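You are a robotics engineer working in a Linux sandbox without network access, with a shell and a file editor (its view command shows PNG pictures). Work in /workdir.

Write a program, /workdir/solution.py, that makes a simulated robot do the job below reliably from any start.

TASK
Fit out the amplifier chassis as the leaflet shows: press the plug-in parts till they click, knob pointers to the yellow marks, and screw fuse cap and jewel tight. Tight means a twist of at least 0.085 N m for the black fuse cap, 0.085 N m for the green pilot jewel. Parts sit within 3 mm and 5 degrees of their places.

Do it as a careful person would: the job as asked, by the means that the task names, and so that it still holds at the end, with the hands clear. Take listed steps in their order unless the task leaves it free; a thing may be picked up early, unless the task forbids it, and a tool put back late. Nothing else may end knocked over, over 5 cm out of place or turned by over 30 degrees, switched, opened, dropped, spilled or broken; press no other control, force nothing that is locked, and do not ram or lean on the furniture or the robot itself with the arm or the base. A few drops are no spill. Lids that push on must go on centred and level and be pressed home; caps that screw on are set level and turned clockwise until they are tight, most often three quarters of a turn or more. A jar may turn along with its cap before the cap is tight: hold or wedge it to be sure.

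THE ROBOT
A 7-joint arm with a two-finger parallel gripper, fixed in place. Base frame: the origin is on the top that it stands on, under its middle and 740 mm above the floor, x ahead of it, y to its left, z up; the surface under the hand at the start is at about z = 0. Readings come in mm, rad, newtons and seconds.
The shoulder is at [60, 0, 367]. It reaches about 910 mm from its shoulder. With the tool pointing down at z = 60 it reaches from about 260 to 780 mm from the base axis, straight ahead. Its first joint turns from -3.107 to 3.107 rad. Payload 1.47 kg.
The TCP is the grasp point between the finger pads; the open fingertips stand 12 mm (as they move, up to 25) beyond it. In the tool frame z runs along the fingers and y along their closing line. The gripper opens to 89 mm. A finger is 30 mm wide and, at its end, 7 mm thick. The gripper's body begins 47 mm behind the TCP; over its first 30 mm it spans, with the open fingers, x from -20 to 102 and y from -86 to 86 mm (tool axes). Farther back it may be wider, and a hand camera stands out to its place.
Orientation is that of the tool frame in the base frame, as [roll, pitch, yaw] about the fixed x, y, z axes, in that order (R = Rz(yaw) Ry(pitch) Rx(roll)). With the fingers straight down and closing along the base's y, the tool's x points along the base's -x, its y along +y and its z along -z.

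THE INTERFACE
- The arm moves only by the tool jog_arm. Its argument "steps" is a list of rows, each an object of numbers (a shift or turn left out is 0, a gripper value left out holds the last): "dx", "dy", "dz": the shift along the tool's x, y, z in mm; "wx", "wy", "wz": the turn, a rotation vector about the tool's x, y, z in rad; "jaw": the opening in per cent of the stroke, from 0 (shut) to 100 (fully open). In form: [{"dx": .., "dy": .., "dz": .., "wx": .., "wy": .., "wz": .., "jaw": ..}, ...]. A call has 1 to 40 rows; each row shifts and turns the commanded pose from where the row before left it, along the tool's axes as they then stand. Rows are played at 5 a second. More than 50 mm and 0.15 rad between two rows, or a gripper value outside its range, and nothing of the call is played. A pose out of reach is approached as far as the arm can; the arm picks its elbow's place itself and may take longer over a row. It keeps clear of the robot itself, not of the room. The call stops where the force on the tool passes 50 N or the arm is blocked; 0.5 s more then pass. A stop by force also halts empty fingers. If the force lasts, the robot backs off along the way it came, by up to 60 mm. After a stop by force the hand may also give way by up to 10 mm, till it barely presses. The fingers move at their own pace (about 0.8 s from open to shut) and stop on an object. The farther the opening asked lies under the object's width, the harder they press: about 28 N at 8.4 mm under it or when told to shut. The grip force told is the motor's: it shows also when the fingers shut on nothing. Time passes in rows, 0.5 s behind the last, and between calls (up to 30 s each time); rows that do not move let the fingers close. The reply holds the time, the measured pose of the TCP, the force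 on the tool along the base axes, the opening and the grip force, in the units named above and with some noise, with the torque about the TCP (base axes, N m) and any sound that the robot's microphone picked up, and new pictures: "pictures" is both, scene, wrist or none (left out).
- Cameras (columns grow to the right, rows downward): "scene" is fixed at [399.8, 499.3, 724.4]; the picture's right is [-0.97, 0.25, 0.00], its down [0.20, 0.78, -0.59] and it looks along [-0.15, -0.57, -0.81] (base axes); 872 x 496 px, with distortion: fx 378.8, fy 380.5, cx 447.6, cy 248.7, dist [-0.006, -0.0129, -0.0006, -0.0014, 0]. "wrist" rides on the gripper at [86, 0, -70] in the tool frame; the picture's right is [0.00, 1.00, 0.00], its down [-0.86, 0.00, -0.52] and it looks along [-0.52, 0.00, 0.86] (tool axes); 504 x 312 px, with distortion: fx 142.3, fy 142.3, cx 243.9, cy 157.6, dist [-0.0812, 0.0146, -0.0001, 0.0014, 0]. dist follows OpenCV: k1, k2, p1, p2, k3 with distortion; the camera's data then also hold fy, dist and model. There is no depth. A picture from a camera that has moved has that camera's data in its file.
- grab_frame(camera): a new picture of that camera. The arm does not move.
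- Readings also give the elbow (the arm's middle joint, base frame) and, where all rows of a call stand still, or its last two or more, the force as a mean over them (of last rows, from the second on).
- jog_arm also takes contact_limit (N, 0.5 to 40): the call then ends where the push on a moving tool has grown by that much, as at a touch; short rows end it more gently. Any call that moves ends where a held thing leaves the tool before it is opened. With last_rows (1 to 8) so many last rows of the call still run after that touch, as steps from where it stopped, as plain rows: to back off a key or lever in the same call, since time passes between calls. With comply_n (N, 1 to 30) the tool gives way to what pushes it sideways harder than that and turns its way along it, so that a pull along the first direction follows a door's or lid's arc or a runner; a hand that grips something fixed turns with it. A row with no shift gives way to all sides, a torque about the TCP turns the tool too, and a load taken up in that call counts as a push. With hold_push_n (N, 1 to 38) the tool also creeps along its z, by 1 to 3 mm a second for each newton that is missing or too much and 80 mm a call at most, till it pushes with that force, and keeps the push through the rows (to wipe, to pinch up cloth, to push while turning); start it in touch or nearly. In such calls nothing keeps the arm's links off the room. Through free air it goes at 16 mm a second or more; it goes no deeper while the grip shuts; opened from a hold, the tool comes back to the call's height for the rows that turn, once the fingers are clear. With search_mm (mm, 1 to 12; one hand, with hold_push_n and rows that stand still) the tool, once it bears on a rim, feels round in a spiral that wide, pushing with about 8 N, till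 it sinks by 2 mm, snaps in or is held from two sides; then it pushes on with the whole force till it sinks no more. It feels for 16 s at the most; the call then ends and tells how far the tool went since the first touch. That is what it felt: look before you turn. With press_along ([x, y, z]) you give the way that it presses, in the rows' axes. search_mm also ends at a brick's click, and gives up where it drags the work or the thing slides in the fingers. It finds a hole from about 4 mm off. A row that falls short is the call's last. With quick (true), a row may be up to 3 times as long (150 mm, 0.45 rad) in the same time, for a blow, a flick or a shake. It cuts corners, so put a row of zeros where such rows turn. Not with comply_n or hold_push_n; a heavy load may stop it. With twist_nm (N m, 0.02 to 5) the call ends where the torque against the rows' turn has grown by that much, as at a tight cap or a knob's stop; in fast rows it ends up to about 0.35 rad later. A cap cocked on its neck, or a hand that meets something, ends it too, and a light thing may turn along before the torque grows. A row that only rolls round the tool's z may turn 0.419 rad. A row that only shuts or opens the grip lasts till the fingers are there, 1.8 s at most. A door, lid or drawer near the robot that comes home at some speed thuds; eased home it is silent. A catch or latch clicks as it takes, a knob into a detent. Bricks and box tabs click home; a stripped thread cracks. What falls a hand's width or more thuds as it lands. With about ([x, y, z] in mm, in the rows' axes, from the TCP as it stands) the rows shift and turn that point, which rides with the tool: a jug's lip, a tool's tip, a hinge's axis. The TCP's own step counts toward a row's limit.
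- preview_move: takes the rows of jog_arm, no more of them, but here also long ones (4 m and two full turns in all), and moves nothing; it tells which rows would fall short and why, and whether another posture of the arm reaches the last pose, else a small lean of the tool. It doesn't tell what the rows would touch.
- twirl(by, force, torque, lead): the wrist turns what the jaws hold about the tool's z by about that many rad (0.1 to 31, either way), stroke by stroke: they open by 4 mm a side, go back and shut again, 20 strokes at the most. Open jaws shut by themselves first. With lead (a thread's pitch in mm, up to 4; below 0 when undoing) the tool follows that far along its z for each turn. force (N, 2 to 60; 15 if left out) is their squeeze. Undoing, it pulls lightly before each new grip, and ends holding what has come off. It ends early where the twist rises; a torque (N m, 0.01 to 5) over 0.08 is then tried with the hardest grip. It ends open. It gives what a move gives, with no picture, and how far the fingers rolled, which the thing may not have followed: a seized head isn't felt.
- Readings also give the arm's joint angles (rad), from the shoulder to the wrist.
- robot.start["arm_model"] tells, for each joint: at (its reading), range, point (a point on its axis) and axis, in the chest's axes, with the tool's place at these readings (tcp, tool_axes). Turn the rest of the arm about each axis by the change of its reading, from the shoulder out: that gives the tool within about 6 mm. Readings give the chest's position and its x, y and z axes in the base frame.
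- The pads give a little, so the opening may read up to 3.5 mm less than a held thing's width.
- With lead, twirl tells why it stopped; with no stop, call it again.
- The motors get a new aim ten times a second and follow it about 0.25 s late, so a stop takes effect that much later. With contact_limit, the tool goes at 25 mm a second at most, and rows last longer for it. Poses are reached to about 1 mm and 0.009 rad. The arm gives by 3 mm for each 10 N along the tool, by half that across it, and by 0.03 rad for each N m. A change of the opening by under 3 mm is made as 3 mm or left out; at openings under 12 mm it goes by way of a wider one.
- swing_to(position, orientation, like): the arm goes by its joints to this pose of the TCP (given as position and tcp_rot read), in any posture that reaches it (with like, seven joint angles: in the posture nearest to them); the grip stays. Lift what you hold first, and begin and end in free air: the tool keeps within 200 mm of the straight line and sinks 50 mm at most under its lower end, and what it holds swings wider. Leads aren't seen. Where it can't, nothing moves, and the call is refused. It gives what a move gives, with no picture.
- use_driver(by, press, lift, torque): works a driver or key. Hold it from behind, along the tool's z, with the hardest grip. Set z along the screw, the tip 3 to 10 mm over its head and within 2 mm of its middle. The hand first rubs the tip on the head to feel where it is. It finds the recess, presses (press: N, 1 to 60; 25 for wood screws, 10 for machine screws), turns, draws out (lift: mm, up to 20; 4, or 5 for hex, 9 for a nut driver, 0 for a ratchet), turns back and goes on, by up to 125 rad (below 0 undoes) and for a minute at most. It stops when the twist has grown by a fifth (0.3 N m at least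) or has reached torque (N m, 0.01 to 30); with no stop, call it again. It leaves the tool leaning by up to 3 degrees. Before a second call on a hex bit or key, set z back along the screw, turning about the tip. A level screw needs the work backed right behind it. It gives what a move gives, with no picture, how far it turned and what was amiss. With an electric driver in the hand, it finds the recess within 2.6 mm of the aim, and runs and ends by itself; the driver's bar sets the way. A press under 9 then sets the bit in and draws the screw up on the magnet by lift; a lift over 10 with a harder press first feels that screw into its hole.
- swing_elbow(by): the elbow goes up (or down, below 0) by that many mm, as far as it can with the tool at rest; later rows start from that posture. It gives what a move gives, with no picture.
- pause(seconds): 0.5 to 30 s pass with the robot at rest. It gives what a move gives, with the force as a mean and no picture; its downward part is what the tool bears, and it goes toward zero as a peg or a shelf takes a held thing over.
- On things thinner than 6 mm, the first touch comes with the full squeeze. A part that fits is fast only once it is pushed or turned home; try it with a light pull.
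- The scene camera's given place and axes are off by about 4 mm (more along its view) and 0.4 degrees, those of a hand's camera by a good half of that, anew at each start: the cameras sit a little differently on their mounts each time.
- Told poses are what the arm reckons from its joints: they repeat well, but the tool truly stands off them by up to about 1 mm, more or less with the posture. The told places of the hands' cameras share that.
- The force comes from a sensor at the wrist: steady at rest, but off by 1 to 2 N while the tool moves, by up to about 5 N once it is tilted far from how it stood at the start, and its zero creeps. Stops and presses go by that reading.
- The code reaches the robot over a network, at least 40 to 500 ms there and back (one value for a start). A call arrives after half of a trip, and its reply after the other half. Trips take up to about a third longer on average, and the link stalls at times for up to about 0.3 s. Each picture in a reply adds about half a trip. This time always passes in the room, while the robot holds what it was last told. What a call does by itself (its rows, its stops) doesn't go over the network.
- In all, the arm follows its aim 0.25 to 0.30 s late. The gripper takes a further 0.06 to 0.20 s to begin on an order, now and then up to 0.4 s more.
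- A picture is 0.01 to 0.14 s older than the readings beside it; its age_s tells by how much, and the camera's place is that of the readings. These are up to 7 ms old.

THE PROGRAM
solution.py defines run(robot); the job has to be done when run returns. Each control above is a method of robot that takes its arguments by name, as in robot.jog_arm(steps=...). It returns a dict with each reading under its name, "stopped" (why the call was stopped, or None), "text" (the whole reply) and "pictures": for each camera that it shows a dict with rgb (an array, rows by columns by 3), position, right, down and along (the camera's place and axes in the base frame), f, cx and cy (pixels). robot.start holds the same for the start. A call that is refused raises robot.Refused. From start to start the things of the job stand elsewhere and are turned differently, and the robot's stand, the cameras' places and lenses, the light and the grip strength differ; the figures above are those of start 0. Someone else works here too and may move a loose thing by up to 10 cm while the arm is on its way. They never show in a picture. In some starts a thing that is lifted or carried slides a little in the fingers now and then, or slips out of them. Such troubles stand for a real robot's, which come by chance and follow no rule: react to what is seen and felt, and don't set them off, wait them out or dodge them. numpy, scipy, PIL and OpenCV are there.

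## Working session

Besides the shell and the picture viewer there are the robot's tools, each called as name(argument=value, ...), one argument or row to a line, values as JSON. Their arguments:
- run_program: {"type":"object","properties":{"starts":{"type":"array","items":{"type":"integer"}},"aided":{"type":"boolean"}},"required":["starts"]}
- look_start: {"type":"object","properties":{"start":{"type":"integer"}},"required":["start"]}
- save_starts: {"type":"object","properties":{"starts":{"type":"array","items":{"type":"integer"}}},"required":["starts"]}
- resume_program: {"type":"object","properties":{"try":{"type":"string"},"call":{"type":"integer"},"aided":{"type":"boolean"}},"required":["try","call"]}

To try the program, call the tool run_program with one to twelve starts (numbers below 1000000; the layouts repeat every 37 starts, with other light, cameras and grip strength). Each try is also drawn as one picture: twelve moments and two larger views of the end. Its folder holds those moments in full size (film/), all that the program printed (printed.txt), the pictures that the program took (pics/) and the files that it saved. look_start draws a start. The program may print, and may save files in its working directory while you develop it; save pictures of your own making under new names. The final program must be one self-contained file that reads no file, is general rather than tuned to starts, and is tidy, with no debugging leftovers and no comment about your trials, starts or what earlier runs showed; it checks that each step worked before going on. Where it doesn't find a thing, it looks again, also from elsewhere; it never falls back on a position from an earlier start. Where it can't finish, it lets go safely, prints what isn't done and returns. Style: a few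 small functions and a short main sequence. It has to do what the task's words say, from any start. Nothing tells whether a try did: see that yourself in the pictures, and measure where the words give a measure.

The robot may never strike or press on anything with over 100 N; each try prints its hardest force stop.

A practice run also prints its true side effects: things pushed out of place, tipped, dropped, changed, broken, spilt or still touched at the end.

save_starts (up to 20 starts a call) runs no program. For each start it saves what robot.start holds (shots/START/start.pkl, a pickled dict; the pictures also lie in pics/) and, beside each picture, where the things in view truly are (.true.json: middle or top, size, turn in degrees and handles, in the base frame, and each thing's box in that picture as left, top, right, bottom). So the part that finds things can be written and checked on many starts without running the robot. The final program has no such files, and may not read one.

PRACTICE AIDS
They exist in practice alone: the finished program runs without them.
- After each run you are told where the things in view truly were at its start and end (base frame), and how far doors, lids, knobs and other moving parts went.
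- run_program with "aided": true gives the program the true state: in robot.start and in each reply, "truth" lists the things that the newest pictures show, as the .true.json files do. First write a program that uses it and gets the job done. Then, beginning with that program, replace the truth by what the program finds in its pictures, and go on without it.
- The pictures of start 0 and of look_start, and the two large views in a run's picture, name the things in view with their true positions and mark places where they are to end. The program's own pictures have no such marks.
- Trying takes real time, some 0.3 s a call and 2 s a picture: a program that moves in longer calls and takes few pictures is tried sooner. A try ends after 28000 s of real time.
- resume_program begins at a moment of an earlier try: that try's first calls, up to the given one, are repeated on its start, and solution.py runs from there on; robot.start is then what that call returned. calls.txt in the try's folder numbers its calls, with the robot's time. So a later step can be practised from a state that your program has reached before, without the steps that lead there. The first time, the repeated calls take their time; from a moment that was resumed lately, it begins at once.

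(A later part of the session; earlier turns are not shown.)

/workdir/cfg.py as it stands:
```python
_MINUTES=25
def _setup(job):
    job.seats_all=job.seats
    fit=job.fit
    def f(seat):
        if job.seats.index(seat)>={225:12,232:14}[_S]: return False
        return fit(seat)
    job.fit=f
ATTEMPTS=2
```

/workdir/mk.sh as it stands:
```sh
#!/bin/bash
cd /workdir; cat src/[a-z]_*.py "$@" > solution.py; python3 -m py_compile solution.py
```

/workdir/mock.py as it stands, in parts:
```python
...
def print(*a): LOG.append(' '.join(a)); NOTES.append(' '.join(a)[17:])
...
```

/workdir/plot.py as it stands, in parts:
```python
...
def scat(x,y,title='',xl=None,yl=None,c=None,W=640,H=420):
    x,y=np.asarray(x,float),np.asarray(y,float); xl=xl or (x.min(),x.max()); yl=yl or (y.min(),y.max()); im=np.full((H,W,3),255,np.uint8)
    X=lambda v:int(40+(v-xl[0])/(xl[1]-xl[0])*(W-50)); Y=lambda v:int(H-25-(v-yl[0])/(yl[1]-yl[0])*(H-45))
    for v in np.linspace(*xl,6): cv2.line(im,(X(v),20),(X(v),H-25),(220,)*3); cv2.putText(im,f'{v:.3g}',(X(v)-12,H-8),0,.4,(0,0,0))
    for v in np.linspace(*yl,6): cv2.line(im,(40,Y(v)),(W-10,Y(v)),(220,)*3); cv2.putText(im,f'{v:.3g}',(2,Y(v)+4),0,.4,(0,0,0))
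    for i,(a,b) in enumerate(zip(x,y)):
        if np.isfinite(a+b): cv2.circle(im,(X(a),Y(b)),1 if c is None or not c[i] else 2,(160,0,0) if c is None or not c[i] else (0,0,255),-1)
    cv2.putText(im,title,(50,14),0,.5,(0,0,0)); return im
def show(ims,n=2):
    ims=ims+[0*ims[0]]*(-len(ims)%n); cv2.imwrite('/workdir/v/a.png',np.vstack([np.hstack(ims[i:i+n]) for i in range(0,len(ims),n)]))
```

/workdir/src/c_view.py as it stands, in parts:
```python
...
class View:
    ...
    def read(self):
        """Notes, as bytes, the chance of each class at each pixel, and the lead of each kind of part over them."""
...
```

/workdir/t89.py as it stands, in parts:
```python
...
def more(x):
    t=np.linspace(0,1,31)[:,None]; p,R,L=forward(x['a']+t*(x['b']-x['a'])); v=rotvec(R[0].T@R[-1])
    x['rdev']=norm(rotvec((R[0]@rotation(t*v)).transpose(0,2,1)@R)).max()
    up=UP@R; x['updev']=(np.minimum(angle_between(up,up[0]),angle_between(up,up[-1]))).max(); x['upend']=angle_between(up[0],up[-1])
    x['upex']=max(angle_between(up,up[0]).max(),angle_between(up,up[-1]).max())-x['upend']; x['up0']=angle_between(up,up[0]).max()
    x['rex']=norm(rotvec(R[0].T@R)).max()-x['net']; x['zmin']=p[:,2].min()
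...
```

```bash
cd /workdir && cat src/c_view.py src/g_sight.py; cat spy.py cfg_full.py; cat chk.py
```

```text
# ---------------------------------------------------------------- pictures

DECK_TOP, BLOCK_FACE, PRINT, CLOTH, FIRST_KIND = range(1, 6)


def network(rgb, channels, layers, outputs, weights):
    """Runs a small convolutional network over a picture; its outputs are maps. The layers are
    b: a residual block, d: down to half the size, u: up again. The weights are signed bytes, packed."""
    stream = io.BytesIO(lzma.decompress(base64.b85decode("".join(weights.split()))))

    def take(*shape):
        return np.frombuffer(stream.read(np.prod(shape)), np.int8).reshape(shape) / np.float32(48)

    tones = np.log((np.pad(rgb, ((1, 1), (1, 1), (0, 0)), "edge") + np.float32(8)) / 128)
    tones = tones @ np.float32([[-1.2, 4.8, 0], [-0.4, -8.4, 1.5], [1.6, 3.6, 0]]) + np.float32([1.2, 0, 0])
    x = np.tensordot(sliding_window_view(tones, (4, 4), (0, 1))[::2, ::2], take(3, 4, 4, channels), 3) + take(channels)
    skipped = []
    for layer in layers:
        if layer == "d":
            skipped.append(x)
            x = cv2.resize(x, None, fx=0.5, fy=0.5)
        elif layer == "u":
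            x = (cv2.resize(x, None, fx=2, fy=2) + skipped.pop()) / 2
        else:
            hidden = np.maximum(np.tensordot(x, take(channels, channels), 1) + take(channels), 0)
            x = x + cv2.merge([cv2.filter2D(plane, -1, take(3, 3), borderType=cv2.BORDER_CONSTANT)
                               for plane in cv2.split(hidden)])
    return np.tensordot(x, take(channels, outputs), 1) + take(outputs)


class View:
    """A picture with its camera. mount corrects the camera's given place and axes."""

    def __init__(self, picture, mount=np.zeros(6)):
        self.rgb = picture["rgb"].astype(np.uint8)
        self.told_p = vec(*picture["position"])
        self.told_R = Rotation.from_matrix(vec(picture["right"], picture["down"], picture["along"]).T).as_matrix()
        self.f, self.middle = vec(picture["f"], picture.get("fy", picture["f"])), vec(picture["cx"], picture["cy"])
        self.dist, self.size = vec(*picture["dist"]), vec(*self.rgb.shape[1::-1])
        self.clear = np.ones(self.rgb.shape[:2], np.uint8)
        self.remount(mount)
        self.read()

    def read(self):
        """Notes, as bytes, the chance of each class at each pixel, and the lead of each kind of part over them."""
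        height, width = self.clear.shape
        maps = network(np.pad(self.rgb, ((0, -height % 16), (0, -width % 16), (0, 0)), "edge"), **CLASS_NET)
        chances = np.moveaxis(softmax(cv2.resize(maps, None, fx=2, fy=2)[:height, :width], -1), -1, 0).copy()
        self.classes = np.uint8(255 * chances[:FIRST_KIND])
        leads = np.arctanh(0.9 * (chances[FIRST_KIND:] - chances[:FIRST_KIND].sum(0)))
        self.evidence = dict(zip(KINDS, np.uint8(128.5 + 86 * leads)))

    def remount(self, mount):
        self.mount, self.p, self.R = mount, self.told_p + self.told_R @ mount[:3], self.told_R @ rotation(mount[3:])

    def project(self, points):
        """Columns and rows of points; points outside the field of view land outside the picture."""
        local = (points - self.p.astype(points.dtype)) @ self.R.astype(points.dtype)
        depth = np.maximum(local[..., 2], 1e-3)
        x, y = local[..., 0] / depth, local[..., 1] / depth
        k1, k2, p1, p2, k3, fx, fy, cx, cy = np.r_[self.dist, self.f, self.middle].tolist()
        r2 = np.minimum(x * x + y * y, 1.3 * float(norm(self.size / 2 / self.f)) ** 2)
        gain = 1 + r2 * (k1 + r2 * (k2 + r2 * k3)) + 2 * (p1 * np.clip(y, -3, 3) + p2 * np.clip(x, -3, 3))
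        return np.stack([(x * gain + p2 * r2) * fx + cx, (y * gain + p1 * r2) * fy + cy], -1)

    def pick(self, image, points):
        """Values of an image of this picture's size where the points show, zero outside it."""
        return sample(image, self.project(points))

    def outline(self, points, grow=0):
        """A mask of the pixels that the hull of the points covers, grown by some pixels."""
        mask = np.zeros_like(self.clear)
        ahead = points[unit(points - self.p) @ self.R[:, 2] > 0.15]
        if len(ahead) > 2:
            corners = cv2.convexHull(np.round(self.project(ahead)).astype(np.int32))
            cv2.fillConvexPoly(mask, corners, 1)
            if grow:
                cv2.polylines(mask, [corners], True, 1, 2 * grow)
        return mask > 0

    def hide(self, balls):
        """Marks what these balls cover as not to be trusted."""
        for ball in balls[(balls[:, :3] - self.p) @ self.R[:, 2] > balls[:, 3]]:
            sight = frame(ball[:3] - self.p, self.R[:, 0])
            self.clear[self.outline(ball[:3] + (ball[3] + 2) * heading(np.arange(12) * np.pi / 6) @ sight.T)] = 0


def sample(image, pixels):
    flat = np.clip(pixels, -9, 9999).astype(np.float32).reshape(-1, 2)
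    rows = np.concatenate([flat, np.zeros((1024 - len(flat) % 1024, 2), np.float32)]).reshape(-1, 1024, 2)
    values = cv2.remap(image, rows, None, cv2.INTER_LINEAR)
    return values.reshape((-1,) + image.shape[2:])[:len(flat)].reshape(pixels.shape[:-1] + image.shape[2:])


def disc(radius):
    return cv2.getStructuringElement(cv2.MORPH_ELLIPSE, (2 * radius + 1,) * 2)


def sheet(xs, ys, z):
    """A level sheet of points, x growing to the right and y downward."""
    return np.stack(np.broadcast_arrays(xs, ys[:, None], z), -1)


def overhead(views, label, points):
    """The chance of a class at the points, the nearest views counting most."""
    total, weights = 0, 1e-12
    for view in views:
        pixels = view.project(points.astype(np.float32))
        weight = sample(view.clear, pixels) * (200 / norm(points - view.p)) ** 6
        total, weights = total + weight * sample(view.classes[label], pixels), weights + weight
    return np.float32(total / weights / 255)

# ---------------------------------------------------------------- finding parts


def axis_of(poses):
    """The axes of poses (x, y, tilt, azimuth)."""
    return heading(poses[..., 3]) * np.sin(poses[..., 2:3]) + UP * np.cos(poses[..., 2:3])


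LEAN_GAIN, HOLE_GAIN, VOTE = 0.04, 0.12, 0.1


def thinned(points, scores, apart, most):
    """Indices of the best points that keep apart from each other."""
    kept, left = [], np.argsort(-scores)
    while len(left) and len(kept) < most:
        kept.append(left[0])
        left = left[norm(points[left] - points[left[0]]) > apart]
    return np.array(kept, int)


class Search:
    """A search for parts in some views. What is known to be there is struck out of them."""

    def __init__(self, views, bench, known=()):
        self.views, self.bench, self.rooms = views, bench, [bench.headroom(view) for view in views]
        self.known, self.struck = known, {kind: [room.copy() for room in self.rooms] for kind in KINDS}
        for part in known:
            self.strike(part)

    def strike(self, part):
        for view, room in zip(self.views, self.struck[part.kind]):
            room[view.outline(part.hull(), 1)] = 0

    def says(self, points):
        """How much each view has a say about each point."""
        around = points[:, None] + vec((9, 9, 9), (-9, -9, 9), (9, -9, 0), (-9, 9, 0))
        weights = np.array([(view.pick(room, around) + around[..., 2] > 255).mean(1)
                            * (200 / np.maximum(norm(points - view.p), 170)) ** 2.5
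                            for view, room in zip(self.views, self.rooms)])
        weights *= weights > 0.15 * weights.max(0)
        return weights / (weights.sum(0) + 0.1)

    def hint(self, kind, points, weights):
        """How far the views agree that this kind is at the points."""
        return sum(weight * (view.pick(view.evidence[kind], points) / 128 - 1) * (view.pick(room, points) > 0)
                   for view, room, weight in zip(self.views, self.struck[kind], weights))

    def support(self, kind, middles, axes, weights, count):
        """The area over which the views agree with parts in these poses (sets, poses, 3), less that over which
        they disagree; and the area that the parts show. Both are in units of the part's size."""
        local, normals = kind.surface(count)
        total, area = np.zeros((2,) + middles.shape[:-1])
        for view, room, weight in zip(self.views, self.struck[kind], weights):
            near = weight > 0
            if near.any():
                R, offsets = np.float32(frame(axes[near], view.p - middles[near])), np.float32(view.p - middles[near])
                points = np.float32(middles[near])[..., None, :] + local @ np.swapaxes(R, -1, -2)
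                pixels = view.project(points)
                sight = offsets[..., None, :] @ R - local
                facing = np.maximum(dot(sight, normals), 0) / norm(sight) ** 3 * dot(offsets, offsets).mean(-1)[:, None, None]
                shown = facing * np.clip(points[..., 2] + sample(room, pixels) - 254, 0, 1)
                values = sample(view.evidence[kind], pixels) / np.float32(128) - 1
                total[near] += weight[near, None] * dot(shown, values)
                area[near] += weight[near, None] * (facing + shown).sum(-1) / 2
        return vec(total, area) / (2 * kind.radius * kind.length)

    def rested(self, kind, poses):
        """Middles and axes of parts in these poses (x, y, tilt, azimuth) that rest on their lowest points."""
        axes, places = axis_of(poses), poses[..., :3] * (1, 1, 0)
        skin = np.float32(kind.skin) @ np.float32(np.swapaxes(frame(axes, np.cross(UP, heading(poses[..., 3]))), -1, -2))
        lowest = skin[..., 2].min(-1, keepdims=True)
        ground = self.bench.level(np.float32(places)[..., None, :] + skin) * (skin[..., 2] < lowest + 1.5)
        return places + UP * (ground.max(-1, keepdims=True) - lowest), axes

    def rate(self, part):
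        part.score, area = self.support(part.kind, part.middle[None, None], part.axis[None, None],
                                        self.says(part.middle[None]), 300)[:, 0, 0]
        part.score += HOLE_GAIN * area * (part.at(0)[2] < self.bench.level(part.middle) - 3 and part.axis[2] == 1)
        part.sureness = part.score / (area + 0.1)
        part.score += VOTE * self.vote(part) * area
        return part

    def vote(self, part):
        """How strongly the looks of a part's ends say that its axis points to its top rather than its foot."""
        steps, total, weights = np.linspace(-0.92, 0.92, 24) * (part.kind.radius + 5), 0, 0.5
        for side in (-1, 1):
            end = part.middle + side * (part.kind.length / 2 - 3) * part.axis
            for view, room in zip(self.views, self.rooms):
                axes = frame(view.p - end, side * part.axis)
                facing, points = axes[:, 2] @ part.axis * side, end + sheet(steps, steps, 0) @ axes.T
                shown = (view.pick(room, points) + points[..., 2] > 255)[6:-6, 6:-6].mean()
                if facing > -0.25 and shown > 0.6 and norm(view.p - end) < 300:
                    patch = cv2.remap(view.rgb, np.float32(view.project(points)), None, cv2.INTER_CUBIC)
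                    weight = (0.4 + max(facing, 0)) * min(180 / norm(view.p - end), 1) ** 2
                    total += weight * side * network(patch, **END_NET)[..., KINDS.index(part.kind)].mean()
                    weights += weight
        return total / weights

    def settle(self, kind, poses):
        """The parts near these poses that suit the views best: resting so, or leaning if that is clearly better."""
        def leaning(rows):
            axes = unit(rows[..., 3:])
            hover = rows[..., 2:3] - kind.drop(axes)[..., None] - (0, BLOCK_TOP, DECK)
            return self.support(kind, rows[..., :3], axes, weights, 120)[0] - 0.015 * np.abs(hover).min(-1)

        weights = self.says(self.rested(kind, poses)[0])
        poses, score = climb(lambda x: self.support(kind, *self.rested(kind, x), weights, 120)[0], poses, vec(4, 4, 0, 0.2), 8, 16)
        resting = np.hstack(self.rested(kind, poses))
        free, gain = climb(leaning, resting, vec(4, 4, 4, 0.25, 0.25, 0.25), 12, 20)
        tilted = np.abs(np.arccos(unit(free[:, 3:])[:, 2]) - poses[:, 2]) > 0.2
        return [self.rate(Part(kind, row[:3], unit(row[3:])))
                for row in np.where((tilted & (gain > score + LEAN_GAIN))[:, None], free, resting)]

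    def in_hole(self, kind, centre):
        middle = centre + UP * (kind.length / 2 - kind.sunk)
        weights = self.says(middle[None] + UP * kind.sunk)
        found = climb(lambda x: self.support(kind, x, 0 * x + UP, weights, 300)[0], middle[None], vec(1.2, 1.2, 0), 6, 12)[0][0]
        return self.rate(Part(kind, found if norm(found - middle) < 4 else middle))

    def candidates(self, kind, spots, most=6):
        """The likeliest parts of a kind at the spots, which lie on the ground."""
        holes = [self.in_hole(kind, centre) for holder, centre, _ in self.bench.holes
                 if holder is kind and norm((spots - centre)[:, :2]).min() < 8
                 and not any(part.kind is kind and norm((part.middle - centre)[:2]) < 8 for part in self.known)]
        weights = self.says(spots + UP * kind.radius)
        hint = np.max([self.hint(kind, spots + UP * z, weights) for z in (kind.radius, kind.length / 2)], 0)
        best = thinned(spots[hint > -0.3], hint[hint > -0.3], kind.radius / 2, 12 * most)
        if not len(best):
            return holes
        spots, weights = spots[hint > -0.3][best], weights[:, hint > -0.3][:, best]
        ways = vec((0, 0), (np.pi, 0), *((kind.tilt, azimuth) for azimuth in np.arange(16) * np.pi / 8))
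        poses = np.dstack(np.broadcast_arrays(*spots[:, :2].T[..., None], *ways.T))
        score, poses = self.support(kind, *self.rested(kind, poses), weights, 40)[0].ravel(), poses.reshape(-1, 4)
        poses = poses[thinned(np.c_[poses[:, :2], kind.length / 3 * axis_of(poses)], score, kind.length / 3, most)]
        flipped = np.c_[poses[:, :2], np.where(poses[:, 2] == kind.tilt, kind.tilt, np.pi - poses[:, 2]), poses[:, 3] + np.pi]
        filled = [solid for part in self.known for solid in part.solids()]
        return holes + [part for part in self.settle(kind, np.r_[poses, flipped])
                        if clearance(np.r_[part.middle, 0][None], filled) > 0
                        and not any(part.axis[2] > 0.9 and norm((part.middle - hole.middle)[:2]) < 6 for hole in holes)]

    def find(self, kind, count, area):
        """Up to count parts of a kind over the level points of area, best first."""
        spots, found = area + UP * self.bench.level(area)[:, None], []
        for _ in range(count):
            taken = [solid for part in found for solid in part.solids()]
            options = [part for part in self.candidates(kind, spots) if clearance(np.r_[part.middle, 0][None], taken) > 2]
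            if options:
                found.append(max(options, key=lambda part: part.score))
                self.strike(found[-1])
        return found

import pickle as _pickle, time as _time, sys as _sys, os as _os, resource as _res, traceback as _tb
np.set_printoptions(precision=1,suppress=True,linewidth=170)
_S=int(_os.getcwd().split('start')[-1]); _N=[-1]; _T0=_time.time()
_OUT=open('trace.txt','w',buffering=1); _PK=open('spy.pk','wb'); _JOB=[]
exec(open('/workdir/cfg.py').read())
class _Limit(BaseException): pass
def _say(*a): print(f'[{_N[0]}]',*a,file=_OUT)
def _keep(name,a,r,**more):
    r=dict(r,**more); r.pop('text',None)
    if r.get('pictures'): r['pictures']={k:dict(v,rgb=cv2.imencode('.png',v['rgb'])[1]) for k,v in r['pictures'].items() if k=='wrist'}
    _pickle.dump((_N[0],name,a,r),_PK); _PK.flush()
def _belief(s): return ([(p.kind.name,p.middle,p.axis,p.sureness) for p in s.loose],[(p.kind.name,p.middle,p.axis) for p in s.fitted],s.bench and s.bench.chassis.pose)
class _Spy:
    def __init__(s,robot): s._r=robot; s.start=robot.start; s.Refused=robot.Refused; _N[0]+=1; _keep('start',{},robot.start)
    def __getattr__(s,name):
        def call(**a):
            if _time.time()-_T0>60*_MINUTES: raise _Limit
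            _N[0]+=1
            try: r=getattr(s._r,name)(**a)
            except s.Refused as e: _keep(name,a,{'refused':str(e)}); _say('REFUSED',name,'' if 'no way' in str(e) else str(e)[:150]); raise
            more=dict(mount=_JOB[0].scene.mount,load=_JOB[0].arm.load,why=[_sys._getframe(k).f_code.co_name for k in(2,3,4,5)],belief=_belief(_JOB[0].scene)) if name=='grab_frame' else {}
            _keep(name,a,r,wall=_time.time()-_T0,**more); st=r.get('stopped') or ''
            if 'out of reach' in r['text']: _say('~SHORT')
            if 'search_mm' in a: _say('~search',a['search_mm'],np.array(r.get('the tool went since the first touch',0)),r.get('heard',''),'' if 'sank and bears' in st else st[:70])
            elif 'comply_n' in a: _say('~comply',np.array(r['position'])-_JOB[0].arm.p,r.get('heard',''),st[:70])
            elif 'twist_nm' in a: _say(f"~F{norm(vec(*r['contact_force'][:2])):.0f}",'STOP' if st else '',r.get('heard',''))
            elif r.get('heard') or st and 'as much as was asked' not in st: _say('~' if not st and r['heard']=='snap' else '##',r.get('heard',''),st[:90],*([np.array(r['position'])] if st else []))
            return r
        return call
def _d(x):
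    if isinstance(x,Part): return f'<{x.kind.name} {x.middle} {"up" if x.axis[2]>.999 else np.round(x.axis,2).tolist()} s{x.sureness:.2f} v{getattr(x,"vote",0):.1f}>'
    if isinstance(x,Seat): return f'[{x.kind.name} {x.socket}]'
    if isinstance(x,Hold): return f'(lean {np.degrees(np.arctan2(x.R[2,0],-x.R[2,2])):.0f} w{x.width:.1f} o{x.opening:.0f} s{getattr(x,"shift","end")} h{getattr(x,"height",0):.0f} r{x.risk:.1f})'
    if isinstance(x,np.ndarray) and x.shape==(3,3): return f'tilt{np.degrees(np.arccos(-x[2,2])):.0f}'
    if isinstance(x,float): return f'{x:.3f}'
    return str(x)
def _trace(cls,*names):
    for name in names:
        def wrapper(self,*a,_f=getattr(cls,name),_n=name,**k):
            if _n in('take','put','fit','make_room'): _say(_n,*map(_d,a))
            if _n in('insert','press','screw','align','tighten','pull'): _say('~'+_n)
            try: r=_f(self,*a,**k)
            except Trouble as e:
                if not hasattr(e,'said'): e.said=1; _say('!!',_n,e)
                raise
            if _n=='survey': _say('survey',self.bench.chassis.pose.round(3).tolist(),self.bench.chassis.take(self.bench.leaflet[1].centre).round().tolist(),len(self.loose),*('\n      '+_d(p) for p in self.loose))
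            elif _n=='examine': _say('examine',_d(r))
            elif _n=='held_sideways': _say(f'~SIDE{int(r)}')
            elif _n=='pointer': _say(f'~ptr{np.degrees(r):.1f}')
            elif _n=='touch_down': _say(f'~T{r:.1f}'); _keep('touch',{},dict(aim=a[0],p=self.arm.p,R=self.arm.R))
            elif _n=='come_to_socket': _say(f'~sh{norm(r):.1f}')
            elif _n=='come_to_turn': _say(f'~stroke{r.angle:.2f}',_d(r.R))
            if _n in('survey','examine'): _keep('belief',{},dict(belief=_belief(self)))
            return r
        setattr(cls,name,wrapper)
_trace(Job,'take','put','fit','insert','press','screw','align','make_room','come_to_socket','touch_down','feel_top','fetch','recover','tighten','come_to_turn','held_sideways','pull')
_retreat=Arm.retreat
Arm.retreat=lambda self: _say('~retreat') or _retreat(self)
_trace(Scene,'survey','examine','pointer')
_bear=Arm.bear
def _b(self,force,p,R):
    r=_bear(self,force,p,R); d=self.p-p
    if force: _say(f'~{d[2]:.1f}/{self.force[2]:.0f}'+(f'(d{norm(d[:2]):.1f})' if norm(d[:2])>1.5 else ''))
    return r
Arm.bear=_b
_twist=Arm.twist
def _t(self,c): r=_twist(self,c); _say(f'~{100*r:.0f}'); return r
Arm.twist=_t
_init=Job.__init__
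def _new(self,robot): _init(self,robot); _JOB.append(self); _setup(self)
Job.__init__=_new
_run=run
def run(robot):
    global print
    _p=print
    try: _run(_Spy(robot))
    except _Limit: _say('!! LIMIT'); print('LIMIT')
    except Exception: _say('!! CRASH',_tb.format_exc()); print('CRASH')
    finally: _say('end',f'{(_time.time()-_T0)/60:.0f} min, cpu {_time.process_time():.0f} s, rss {_res.getrusage(0).ru_maxrss//1024} MB')
_MINUTES=170
def _setup(job):
    fit=job.fit
    job.fit=lambda seat: fit(seat) or True
ATTEMPTS=7
import sys,re,glob,subprocess
# per seat: did it click / get tight
for d in sorted(glob.glob(f'runs/{sys.argv[1]}_*')):
    t=open(d+'/trace.txt').read(); out=[]
    for part in re.split(r'\[\d+\] fit \[',t)[1:]:
        name=part.split(' (')[0]; last=part[part.rfind('~insert'):]
        if name in('capacitor','fuse'): m=re.findall(r'~(-?\d+\.\d)/\d+',last); out.append(f'{name[:3]}:{m[-1] if m else "?"}')
        elif name in('fuse cap','jewel'): tw=re.findall(r'~(-?\d+)\n',last); T=re.findall(r'~T(-?\d+\.\d)',last); out.append(f'{name[-3:]}:{",".join(tw[-3:])}@{T[-1:]}')
        else:
            m=re.findall(r'snap ?\n(?:\[\d+\] ~(-?\d+\.\d)/(\d+))?',last); out.append(f'{name[:3]}:{m[-1][1] or "s"}' if m else f'{name[:3]}:NOCLICK')
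    print(d[-3:],' '.join(out))
```

```bash
cd /workdir && for f in t86.py t87.py t88.py t89.py t90.py t91.py mock.py; do echo "--- $f"; cat $f; done; ls runs | tail -40
```

```text
--- t86.py
import pickle; from plot import *
np.set_printoptions(precision=2,suppress=True,linewidth=170)
S=pickle.load(open('data/swings4.pk','rb'))
G=[x for x in S if x['c'] is not None and not x['stop'] and np.isfinite(x['off'])]
for x in G: x['res']=x['dt']-1.08*x['dq'].max()-x['off']; x['err']=np.abs(x['c']-x['b']).max()
E=[x for x in G if x['prev']=='swing_to' and x['op']>85]; H=[x for x in G if x['prev']=='swing_to' and 19<x['op']<30]
A=[x for x in S if 19<x['op']<30 and x['prev']!='refused']
def tl(x):
    return x['tilt']
ims=[scat([x['seg'] for x in E],[x['res'] for x in E],'empty seg',yl=(-.5,2),xl=(0,175)),scat([x['seg'] for x in H],[x['res'] for x in H],'held seg',yl=(-.5,2),xl=(0,175)),
 scat([x['seg'] for x in A],[x['tilt'] for x in A],'held: seg, max tilt, refused',c=[x['c'] is None for x in A],xl=(0,175),yl=(0,90)),
 scat([x['seg'] for x in G if x['op']>85],[x['err'] for x in G if x['op']>85],'empty seg, err',yl=(0,.6),xl=(0,175))]
show(ims)
--- t87.py
from dev import *; from plot import *
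O=pickle.load(open(sys.argv[1]+'/out.pk','rb'))
def feats(a,b):
    t=np.linspace(0,1,31)[:,None]; p,R,L=forward(a+t*(b-a)); d=p[-1]-p[0]; u=np.clip((p-p[0])@d/max(d@d,1e-9),0,1)
    return norm(p-p[0]-u[:,None]*d).max(),p[[0,-1],2].min()-p[:,2].min(),norm(p-p[0]-t*d).max(),norm(rotvec(R[:-1].transpose(0,2,1)@R[1:])).sum(),norm(np.diff(p,axis=0)).sum()
for o in O[:13]: print(np.abs(o[2]-o[0]).max().round(2),round(o[3],2),round(o[3]-1.08*np.abs(o[2]-o[0]).max(),2),o[4])
O=[o for o in O[14:] if o[4]]; print(len(O))
F=np.array([feats(o[0],o[2]) for o in O]); m=np.array([np.abs(o[2]-o[0]).max() for o in O]); res=np.array([o[3] for o in O])-1.08*m
show([scat(F[:,i],res,n,yl=(.5,3),W=480,H=330) for i,n in enumerate(['seg','sink','stray','rot','len'])]+[scat(m,res,'maxdq',yl=(.5,3),W=480,H=330)],3)
--- t88.py
exec(open('t43.py').read().split("if __name__")[0])
L=spy('044_225'); k=[i for i,x in enumerate(L) if x[1]=='belief'][0]; G=[x[3] for x in L[:k] if x[1]=='grab_frame']
V=[vw(dict(r,mount=G[-1]['mount'])) for r in G]; ch=Place(*L[k][3]['belief'][2]); B=Bench(V,ch); pickle.dump(B,open('data/b225.pk','wb'))
a=vec(-0.227, -0.361, 0.003, 2.686, 0.005, 0.82, 1.344); b=vec(-0.4837, 0.2162, -0.0758, 2.4751, 2.2016, -0.47, 2.2722)
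seats=[(k,s,h[0]) for k,ss,*h in LEAFLET for s in ss][:3]; valves=[x for k,s,h in seats for x in Part(k,ch.at(*s,h)+UP*k.length/2).solids()]
for t in np.linspace(0,1,13):
    p,R,l=forward(a+t*(b-a)); H=carried(hand_balls(88.9),p,R); print(round(t,2),ch.take(p).round(),[int(clearance(x,s,300)) for x in (H,l) for s in (B.leaflet,valves,B.cloths)])
--- t89.py
from dev import *; from plot import *
S=pickle.load(open('data/swings4.pk','rb'))
G=[x for x in S if x['c'] is not None and np.isfinite(x['off']) and (x['prev']=='swing_to' and not x['stop'] or x['n']==562 and x['stop'])]
def more(x):
    t=np.linspace(0,1,31)[:,None]; p,R,L=forward(x['a']+t*(x['b']-x['a'])); v=rotvec(R[0].T@R[-1])
    x['rdev']=norm(rotvec((R[0]@rotation(t*v)).transpose(0,2,1)@R)).max()
    up=UP@R; x['updev']=(np.minimum(angle_between(up,up[0]),angle_between(up,up[-1]))).max(); x['upend']=angle_between(up[0],up[-1])
    x['upex']=max(angle_between(up,up[0]).max(),angle_between(up,up[-1]).max())-x['upend']; x['up0']=angle_between(up,up[0]).max()
    x['rex']=norm(rotvec(R[0].T@R)).max()-x['net']; x['zmin']=p[:,2].min()
for x in G: x['res']=x['dt']-1.08*np.abs(x['c']-x['a']).max()-x['off']; more(x)
E=[x for x in G if x['op']>85]; H=[x for x in G if 19<x['op']<30]
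for x in E:
    if .33<x['res']<.58 or x['res']>1.0 or x['stop']: print(x['run'],x['n'],*[f'{k} {x[k]:.2f}' for k in 'res seg stray sink maxdq rot net rdev updev upex tilt zmin own'.split()],x['p0'].round(),x['p1'].round())
A=[x for x in S if 19<x['op']<30 and x['prev']!='refused']
for x in A: more(x)
c=[x['c'] is None for x in A]
show([scat([x[k] for x in X],[x['res'] for x in X],k,yl=(-.3,1.7),W=480,H=330) for X in (E,H) for k in('rdev','updev','upex')]+[scat([x[k] for x in A],[x['upend'] for x in A],k+' / upend, refused',c=c,W=480,H=330) for k in('rdev','updev','up0')],3)
--- t90.py
exec(open('dev.py').read())
START=pickle.load(open(sorted(glob.glob('shots/*/start.pkl'))[0],'rb'))
arm=Arm(SimpleNamespace(start=START))
seats=[Seat(k,s,*h) for k,ss,*h in LEAFLET for s in ss]
def setup(lay,n):
    B=pickle.load(open(f'data/{lay}_bench.pk','rb')); ch=B.chassis
    return B,B.solids+B.sockets+STAND+[x for s in seats[:n] for x in Part(s.kind,ch.at(*s.socket,s.home)+UP*s.kind.length/2).solids()],ch.at(*seats[n].socket,seats[n].home)
if __name__=='__main__':
  for lay,n in ((47,13),(72,19)):
    B,solids,foot=setup(lay,n); s=seats[n]; print(s.kind.name,foot)
    for lean in (0,-7,7,-14,14,-22,22,-30,30,-38,38,-46,46):
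        out=''
        for holds in fitting_holds(s.kind,lean):
            if not len(holds.p): continue
            p,R=holds.on(foot,turn(2,ROLLS[:,None])); gap=holds.gap(p,R,solids); risk=strain(R,gap)+holds.risk
            for row,i in enumerate(risk.argmin(1)):
                if risk[row,i]==np.inf: out+='.'; continue
                c=holds.reach(arm,p[row,i],R[row,i],solids)[1]
                c2=arm.posture_for([(x,R[row,i]) for x in holds.descent(p[row,i])[1:]],solids,holds.opening)[1]
                out+=str(int(c)) if c<np.inf else 'x' if c2==np.inf else 't'
            out+=' '
        print(f'{lean:4d}',out)
--- t91.py
exec(open('t90.py').read().split("if __name__")[0])
import collections
def own(q,op):
    p,R,links=forward(q); hb=hand_balls(op); hand=carried(hb,p,R)
    bulge=SHOULDER+turn(2,q[0])@vec(0,30,-95)
    a=(norm(hand[:,:3]-SHOULDER)-103-hand[:,3]); b=(norm(hand[:,:3]-bulge)-124-hand[:,3])
    f=(norm(hand[-40:,None,:3]-links[None,:5,:3])-hand[-40:,None,3]-links[None,:5,3])
    return f"sh{a.min():.0f} bulge{b.min():.0f} fore{f.min():.0f} stand"+str([int(clearance(hand,[s],99)) for s in STAND+POSTS])+' links'+str([int(clearance(links,[s],99)) for s in STAND+POSTS])+f' lsh{(norm(links[-3:,:3]-SHOULDER)-links[-3:,3]).min():.0f} marg{np.minimum(q-arm.limits[0],arm.limits[1]-q).min():.2f}'
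for d in sorted(glob.glob('runs/03[6-9]_*')+glob.glob('runs/04[0-4]_*')):
    if not os.path.exists(d+'/trace.txt'): continue
    N=[int(l.split(']')[0][1:]) for l in open(d+'/trace.txt') if '~SHORT' in l]
    if not N: continue
    L={x[0]:x for x in spy(d[5:].replace('_start','_')) if x[1] not in('touch','belief')}
    for n in N[:6]:
        r=L[n][3]; p,R=pose(r); q=vec(*r['joint angles']); p0,R0=pose(L[n-1][3]) if 'position' in L[n-1][3] else (p,R)
        for s in L[n][2].get('steps',[]):
            if 'dx' in s: p0=p0+R0@vec(s['dx'],s['dy'],s['dz']); R0=R0@rotation(vec(s['wx'],s['wy'],s['wz']))
        print(d[5:],n,p.round(),'short',(p0-p).round(),f'tilt{np.degrees(np.arccos(-R[2,2])):.0f}',q.round(1),own(q,round(r['opening'])))
--- mock.py
# kinematic stand-in for the robot, with oracle perception: tests planning and routing only
import sys,collections,copy
exec(open('/workdir/dev.py').read())
START=pickle.load(open(sorted(glob.glob('shots/*/start.pkl'))[0],'rb'))
STAT=collections.Counter(); LOG=[]
class Mock:
    class Refused(Exception): pass
    def __init__(s):
        s.start=START; s.q=vec(*START['joint angles']); s.lim=np.array(START['arm_model']['range']).T; s.open=88.9; s.width=0; s.n=0
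    def reply(s):
        p,R,_=forward(s.q); s.n+=1
        return {'joint angles':s.q.tolist(),'position':p.tolist(),'tcp_rot':Rotation.from_matrix(R).as_euler('xyz').tolist(),'opening':s.open,'contact_force':[0,0,0],'ft_torque':[0,0,0],'stopped':None,'text':s.text}
    def jog_arm(s,steps,about=None,**o):
        p,R,_=forward(s.q); s.text=''; c=vec(*(about or (0,0,0)))
        for r in steps:
            if 'jaw' in r: s.open=max(r['jaw']*.889,s.width)
            if 'dx' not in r: continue
            R2=R@rotation(vec(r['wx'],r['wy'],r['wz'])); p=p+R@(c+vec(r['dx'],r['dy'],r['dz']))-R2@c; R=R2
            for _ in range(8):
                p1,R1,_=forward(s.q); e=np.r_[(p-p1)/300,rotvec(R@R1.T)]
                if norm(e)<5e-4: break
                J=jacobian(s.q); w=np.clip(np.minimum(s.q-s.lim[0],s.lim[1]-s.q)/.3,.02,1)
                dq=w*(J.T@np.linalg.solve((J*w)@J.T+1e-4*np.eye(6),e)); s.q=np.clip(s.q+dq*min(1,.3/norm(dq)),s.lim[0]+.02,s.lim[1]-.02)
            else:
                if norm(e)>.01: s.text='out of reach'; STAT['short']+=1; break
        return s.reply()
    def swing_to(s,like,**o): STAT['legs']+=1; STAT['rad']+=norm(s.q-like); s.q=vec(*like); s.text=''; return s.reply()
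def world(s): return pickle.load(open(f'data/{s}_bench.pk','rb')),labs(s)[0]
class View:
    mount=np.zeros(6)
    def __init__(s,pic=None):
        if pic: s.told_p=vec(*pic['position']); s.told_R=vec(pic['right'],pic['down'],pic['along']).T
class Search:
    def __init__(s,views,bench,known=()): s.known=known; STAT['1view']+=len(views)<2
    def find(s,kind,count,area):
        P=[p for p in TRUE if p.kind is kind and p not in s.known and norm((area-p.middle)[:,:2]).min()<8]
        return sorted(P,key=lambda p:norm((area.mean(0)-p.middle)[:2]))[:count]
rough_chassis=lambda v:BENCH.chassis
fit_chassis=lambda v,*a,**k:(BENCH.chassis,30)
_Bench=Bench
Scene.mask=lambda s,v:v; Scene.snap=lambda s:View(); Scene.shows=lambda *a:True
PTR=[]
def _ptr(s,v,top): return PTR.pop() if PTR else 0.
Scene.pointer=_ptr
def wrapf(cls,name):
    def deco(g): f=getattr(cls,name); setattr(cls,name,lambda *a,**k:g(f,*a,**k))
    return deco
@wrapf(Job,'take')
def _(f,j,part,hold,p,R):
    j.arm.robot.width=hold.width; 
    LOG.append(f'take {part.kind.name} {part.middle.round()} tilt{np.degrees(np.arccos(-R[2,2])):.0f}')
    try: f(j,part,hold,p,R)
    finally:
        if j.taken: TRUE.remove(part)
    STAT['takes']+=1
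    if DROP and CHANCE.random()<DROP: drop(j,part)
def scatter(j,kind,near,sd):
    for _ in range(999):
        a=heading(CHANCE.uniform(0,7))*np.sin(kind.tilt)+UP*np.cos(kind.tilt); m=near*(1,1,0)+sd*CHANCE.normal(size=3)*(1,1,0); x=BENCH.chassis.take(m)
        lv=float(BENCH.level(m)); new=Part(kind,m+UP*(kind.drop(a)+(lv if lv in(0,18,52) else 999)),a)
        if abs(x[0])<600 and -200<x[1]<200 and new.middle[2]<99 and clearance(new.balls()+(0,0,1,0),j.scene.solids())>-1: return new
def drop(j,part):
    new=scatter(j,part.kind,part.middle+CHANCE.random()*(BENCH.chassis.at(0,0,0)-part.middle),50); TRUE.append(new); STAT['drops']+=1
    LOG.append(f'drop {new.middle.round()} {BENCH.chassis.take(new.middle).round()}'); j.arm.robot.width=0; j.arm.robot.open=0; raise Trouble('dropped')
@wrapf(Job,'put')
def _(f,j,part,*a,**k):
    try: f(j,part,*a,**k)
    finally:
        if not j.taken: TRUE.append(part)
@wrapf(Job,'let_go')
def _(f,j): j.arm.robot.width=0; f(j)
def _touch(j,p,R): j.arm.go(p,R); return 0.
Job.touch_down=_touch
def _bear(j,most,p,R): j.arm.clicked=most>20
Job.bear_down=_bear
@wrapf(Job,'grip')
def _(f,j,*a): j.arm.robot.width=j.way_out[0].width; f(j,*a); j.arm.robot.width=0
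@wrapf(Job,'align')
def _(f,j,*a): PTR[:]=[1.,-2.]; f(j,*a)
def _screw(j,seat):
    st=j.come_to_turn(seat,-2.); j.grip(seat,st); j.arm.roll(st.angle,st.centre,.08); j.release(); j.grip(seat,st); j.release(); j.come_away(); j.feel_top(seat); j.come_away()
Job.screw=_screw
@wrapf(Arm,'route')
def _(f,arm,goal,solids):
    t=time.time(); r=f(arm,goal,solids); STAT['routes']+=1; STAT['troute']+=time.time()-t
    if not r: STAT['noroute']+=1; FAIL.append((arm.q,goal,solids,arm.opening,arm.load))
    return r
@wrapf(Arm,'retreat')
def _(f,arm): STAT['retreat']+=1; f(arm)
FAIL=[]; DROP=float(os.environ.get('DROP',0)); _print=print
def print(*a): LOG.append(' '.join(a)); NOTES.append(' '.join(a)[17:])
def sim(s,seed=0):
    global BENCH,TRUE,Bench,CHANCE,NOTES,JOB
    Bench=_Bench; BENCH,TRUE=world(s); Bench=lambda *a:BENCH; CHANCE=np.random.default_rng(seed); STAT.clear(); NOTES=[]; LOG.clear(); t=time.time()
    for p in TRUE:
        if p.axis[2]>.98: p.axis=UP
    r=Mock(); JOB=j=Job(r); bad=[]
    for x in j.seats:
        if not j.fit(x): bad.append(x.kind.name); break
    _print(s%37,f'{time.time()-t:.0f}s calls {r.n}',{k:round(float(v)) for k,v in STAT.items() if v},'FAILED' if bad else '',*bad,*[f'\n     {n}x {k}' for k,n in collections.Counter(NOTES).items() if 'dropped' not in k],flush=True)
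    if bad and DROP: _print('      ',[l for l in LOG if l.startswith('drop')][-1:])
if __name__=='__main__':
    for s in (STARTS[int(sys.argv[1])::2] if len(sys.argv)==2 else map(int,sys.argv[2:])): sim(s,int(os.environ.get('SEED',0)))
    pickle.dump(FAIL,open(f'data/fail{sys.argv[1]}.pk','wb'))
039_start198
039_start200
039_start202
040_start208
040_start209
040_start210
040_start211
041_start197
041_start198
041_start202
041_start211
042_start209
042_start210
042_start212
042_start213
042_start214
042_start215
042_start216
042_start217
042_start218
042_start219
042_start220
042_start221
043_start222
043_start223
043_start224
043_start225
043_start226
043_start227
043_start228
043_start229
043_start230
043_start231
043_start232
043_start257
044_start225
044_start232
045_start225
046_start225
047_start225
```

```bash
cd /workdir && export OMP_NUM_THREADS=1 OPENBLAS_NUM_THREADS=1 && cp -r src old/src15 && cp cfg_full.py cfg.py && ./mk.sh && cat dev.py plot.py && ls runs/047_start225 runs/044_start232 && cat > t92.py <<'EOF'
exec(open('t89.py').read().split("for x in E:")[0])
A=[x for x in S if 5<x['op']<40 and x['prev']!='refused']
for x in A: more(x)
c=[x['c'] is None for x in A]
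H=[x for x in G if 5<x['op']<40]
show([scat([x[k] for x in A],[x['maxdq'] for x in A],k+' / maxdq, refused',c=c,W=480,H=330) for k in('rdev','upex','up0')]+[scat([x[k] for x in H],[x['res'] for x in H],k+' res',yl=(-.3,1.7),W=480,H=330) for k in('maxdq','upex','up0')],3)
print(len(S),len(A),np.percentile([x['maxdq'] for x in S],[10,50,90]))
EOF
python3 t92.py
```

```text
import pickle,sys,json,time,glob,os
for f in sorted(glob.glob('/workdir/src/[a-z]_*.py')): exec(compile(open(f).read(),f,'exec'))
from tools_sheet import sheet as tile
np.set_printoptions(precision=2,suppress=True,linewidth=170)
def truth_of(log):
    th={}
    for n,r in log:
        for t in r.get('truth',[]): th[(t['name'],tuple(t['centre']))]=t
    return list(th.values())
CAM_P=vec(86,0,-70); CAM_R=np.array([[0,1,0],[-.857,0,-.515],[-.515,0,.857]]).T
def wview(pic,opening=88.9,mount=np.zeros(6)):
    v=View(pic,mount); R=v.told_R@CAM_R.T; p=v.told_p-R@CAM_P
    v.hide(carried(hand_balls(opening),p,R)); v.clear[int(v.project(p+R@vec(31,0,-48))[1]):]=0
    for s in STAND: v.clear[v.outline(s.hull(),2)]=0
    return v
def crop(v,c,half=30,res=.25,label=None):
    c=np.asarray(c,float); F=frame(c-v.p,np.cross(UP,c-v.p)); g=np.arange(-half,half,res)
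    P=c+g[None,:,None]*-F[:,0]+g[:,None,None]*-F[:,1]
    uv=v.project(P).astype(np.float32)
    im=cv2.remap(v.rgb,uv,None,cv2.INTER_CUBIC).clip(0,255).astype(np.uint8)[...,::-1].copy()
    cv2.putText(im,label or f'{norm(c-v.p):.0f} el{np.degrees(np.arcsin(-F[2,2])):.0f}',(2,12),0,.45,(0,255,255)); return im
def ortho(v,c,half=50,res=.4):
    g=np.arange(-half,half,res); P=np.asarray(c,float)+g[None,:,None]*vec(1,0,0)-g[:,None,None]*vec(0,1,0)
    im=cv2.remap(v.rgb,v.project(P).astype(np.float32),None,cv2.INTER_CUBIC).clip(0,255).astype(np.uint8)[...,::-1].copy()
    n=len(g)//2; cv2.drawMarker(im,(n,n),(0,255,255),0,8); return im
def load(s,run='022'):
    log=pickle.load(open(f'runs/{run}_start{s}/log.pkl','rb'))
    V=[wview(r['pictures']['wrist'],r['tool'][2],mount=log[-1][1]['mount']) for n,r in log if n!='start']
    T=truth_of(log); c=[t for t in T if 'chassis' in t['name']][0]
    ch=fit_chassis(V[:5],Place(*c['centre'][:2],np.radians(c['yaw'])),(9,4,2.5))[0]
    return V,ch,T
GOOD=[0,1,2,4,5,6,7,8,9,10]
ALL=[OUTPUT_VALVE]*2+[RECTIFIER_VALVE]+[CAPACITOR]*2+[PREAMP_VALVE]*3+[CAN]*3+[LINK_PLUG,CARTRIDGE,FUSE_CAP,BULB,JEWEL]+[KNOB]*4
def tkind(t):
    for k in ALL[::-1]:
        if t['name'].endswith(k.name): return k
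def draw(v,parts,scale=1):
    im=cv2.resize(v.rgb[...,::-1],None,fx=scale,fy=scale,interpolation=cv2.INTER_CUBIC)
    for p in parts:
        if norm(p.middle-v.p)>450: continue
        px=(v.project(p.hull())+.5)*scale-.5; cv2.polylines(im,[cv2.convexHull(np.int32(px*16))],True,(0,255,0),1,cv2.LINE_AA,4)
        t=np.int32((v.project(p.at(p.kind.length))+.5)*scale); cv2.circle(im,tuple(t.tolist()),2,(255,0,255),-1); cv2.putText(im,p.kind.name[:3],(int(t[0])+8,int(t[1])),0,.4,(0,255,255))
    return im
def area_of(ch): return ch.put(grid(np.arange(-620,620,5),np.arange(-280,300,5),[0]))
def labels(s,run='022'):
    out=[]
    for n,m,a,t in pickle.load(open(f'runs/{run}_start{s}/labels.pkl','rb')):
        out.append(Part([k for k in ALL if k.name==n][0],m,a)); out[-1].true=t
    return out
STARTS=[s for s in range(37,74) if s!=72]
def data(s,read=False):
    d=pickle.load(open(f'/workdir/data/{s}.pkl','rb')); V=[]
    for x in d['views']: v=View.__new__(View); v.__dict__.update(x); V.append(v); read and v.read()
    return V,Place(*d['ch']),d['T']
KIND={k.name:k for k in ALL}
def labs(s):
    d=pickle.load(open(f'/workdir/data/{s}_labels.pkl','rb')); P=[]
    for n,m,a,t in d['parts']: P.append(Part(KIND[n],m,a)); P[-1].true=t
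    return P,d
def save_labs(s,P,d):
    d['parts']=[(p.kind.name,p.middle,p.axis,p.true) for p in P]; pickle.dump(d,open(f'/workdir/data/{s}_labels.pkl','wb'))
def tones(rgb): return np.log(rgb + np.float32(8)) @ np.float32([[-0.6, 0.8, 0], [-0.2, -1.4, 1], [0.8, 0.6, 0]])
def spy(run):
    f=open(glob.glob(f'/workdir/runs/{run.replace("_","_start")}/spy.pk')[0],'rb'); L=[]
    try:
        while True: L.append(pickle.load(f))
    except (EOFError,pickle.UnpicklingError): return L
def pose(r): return vec(*r['position']),Rotation.from_euler('xyz',r['tcp_rot']).as_matrix()
def picview(r):
    pic=dict(r['pictures']['wrist']); pic['rgb']=cv2.imdecode(pic['rgb'],1); v=View(pic,r.get('mount',np.zeros(6))); return v
import cv2,numpy as np
def scat(x,y,title='',xl=None,yl=None,c=None,W=640,H=420):
    x,y=np.asarray(x,float),np.asarray(y,float); xl=xl or (x.min(),x.max()); yl=yl or (y.min(),y.max()); im=np.full((H,W,3),255,np.uint8)
    X=lambda v:int(40+(v-xl[0])/(xl[1]-xl[0])*(W-50)); Y=lambda v:int(H-25-(v-yl[0])/(yl[1]-yl[0])*(H-45))
    for v in np.linspace(*xl,6): cv2.line(im,(X(v),20),(X(v),H-25),(220,)*3); cv2.putText(im,f'{v:.3g}',(X(v)-12,H-8),0,.4,(0,0,0))
    for v in np.linspace(*yl,6): cv2.line(im,(40,Y(v)),(W-10,Y(v)),(220,)*3); cv2.putText(im,f'{v:.3g}',(2,Y(v)+4),0,.4,(0,0,0))
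    for i,(a,b) in enumerate(zip(x,y)):
        if np.isfinite(a+b): cv2.circle(im,(X(a),Y(b)),1 if c is None or not c[i] else 2,(160,0,0) if c is None or not c[i] else (0,0,255),-1)
    cv2.putText(im,title,(50,14),0,.5,(0,0,0)); return im
def show(ims,n=2):
    ims=ims+[0*ims[0]]*(-len(ims)%n); cv2.imwrite('/workdir/v/a.png',np.vstack([np.hstack(ims[i:i+n]) for i in range(0,len(ims),n)]))
runs/044_start232:
calls.txt
film
film.png
pics
printed.txt
solution.py
spy.pk
trace.txt

runs/047_start225:
calls.txt
film
film.png
printed.txt
solution.py
17282 4131 [0.28 0.8  1.9 ]
```

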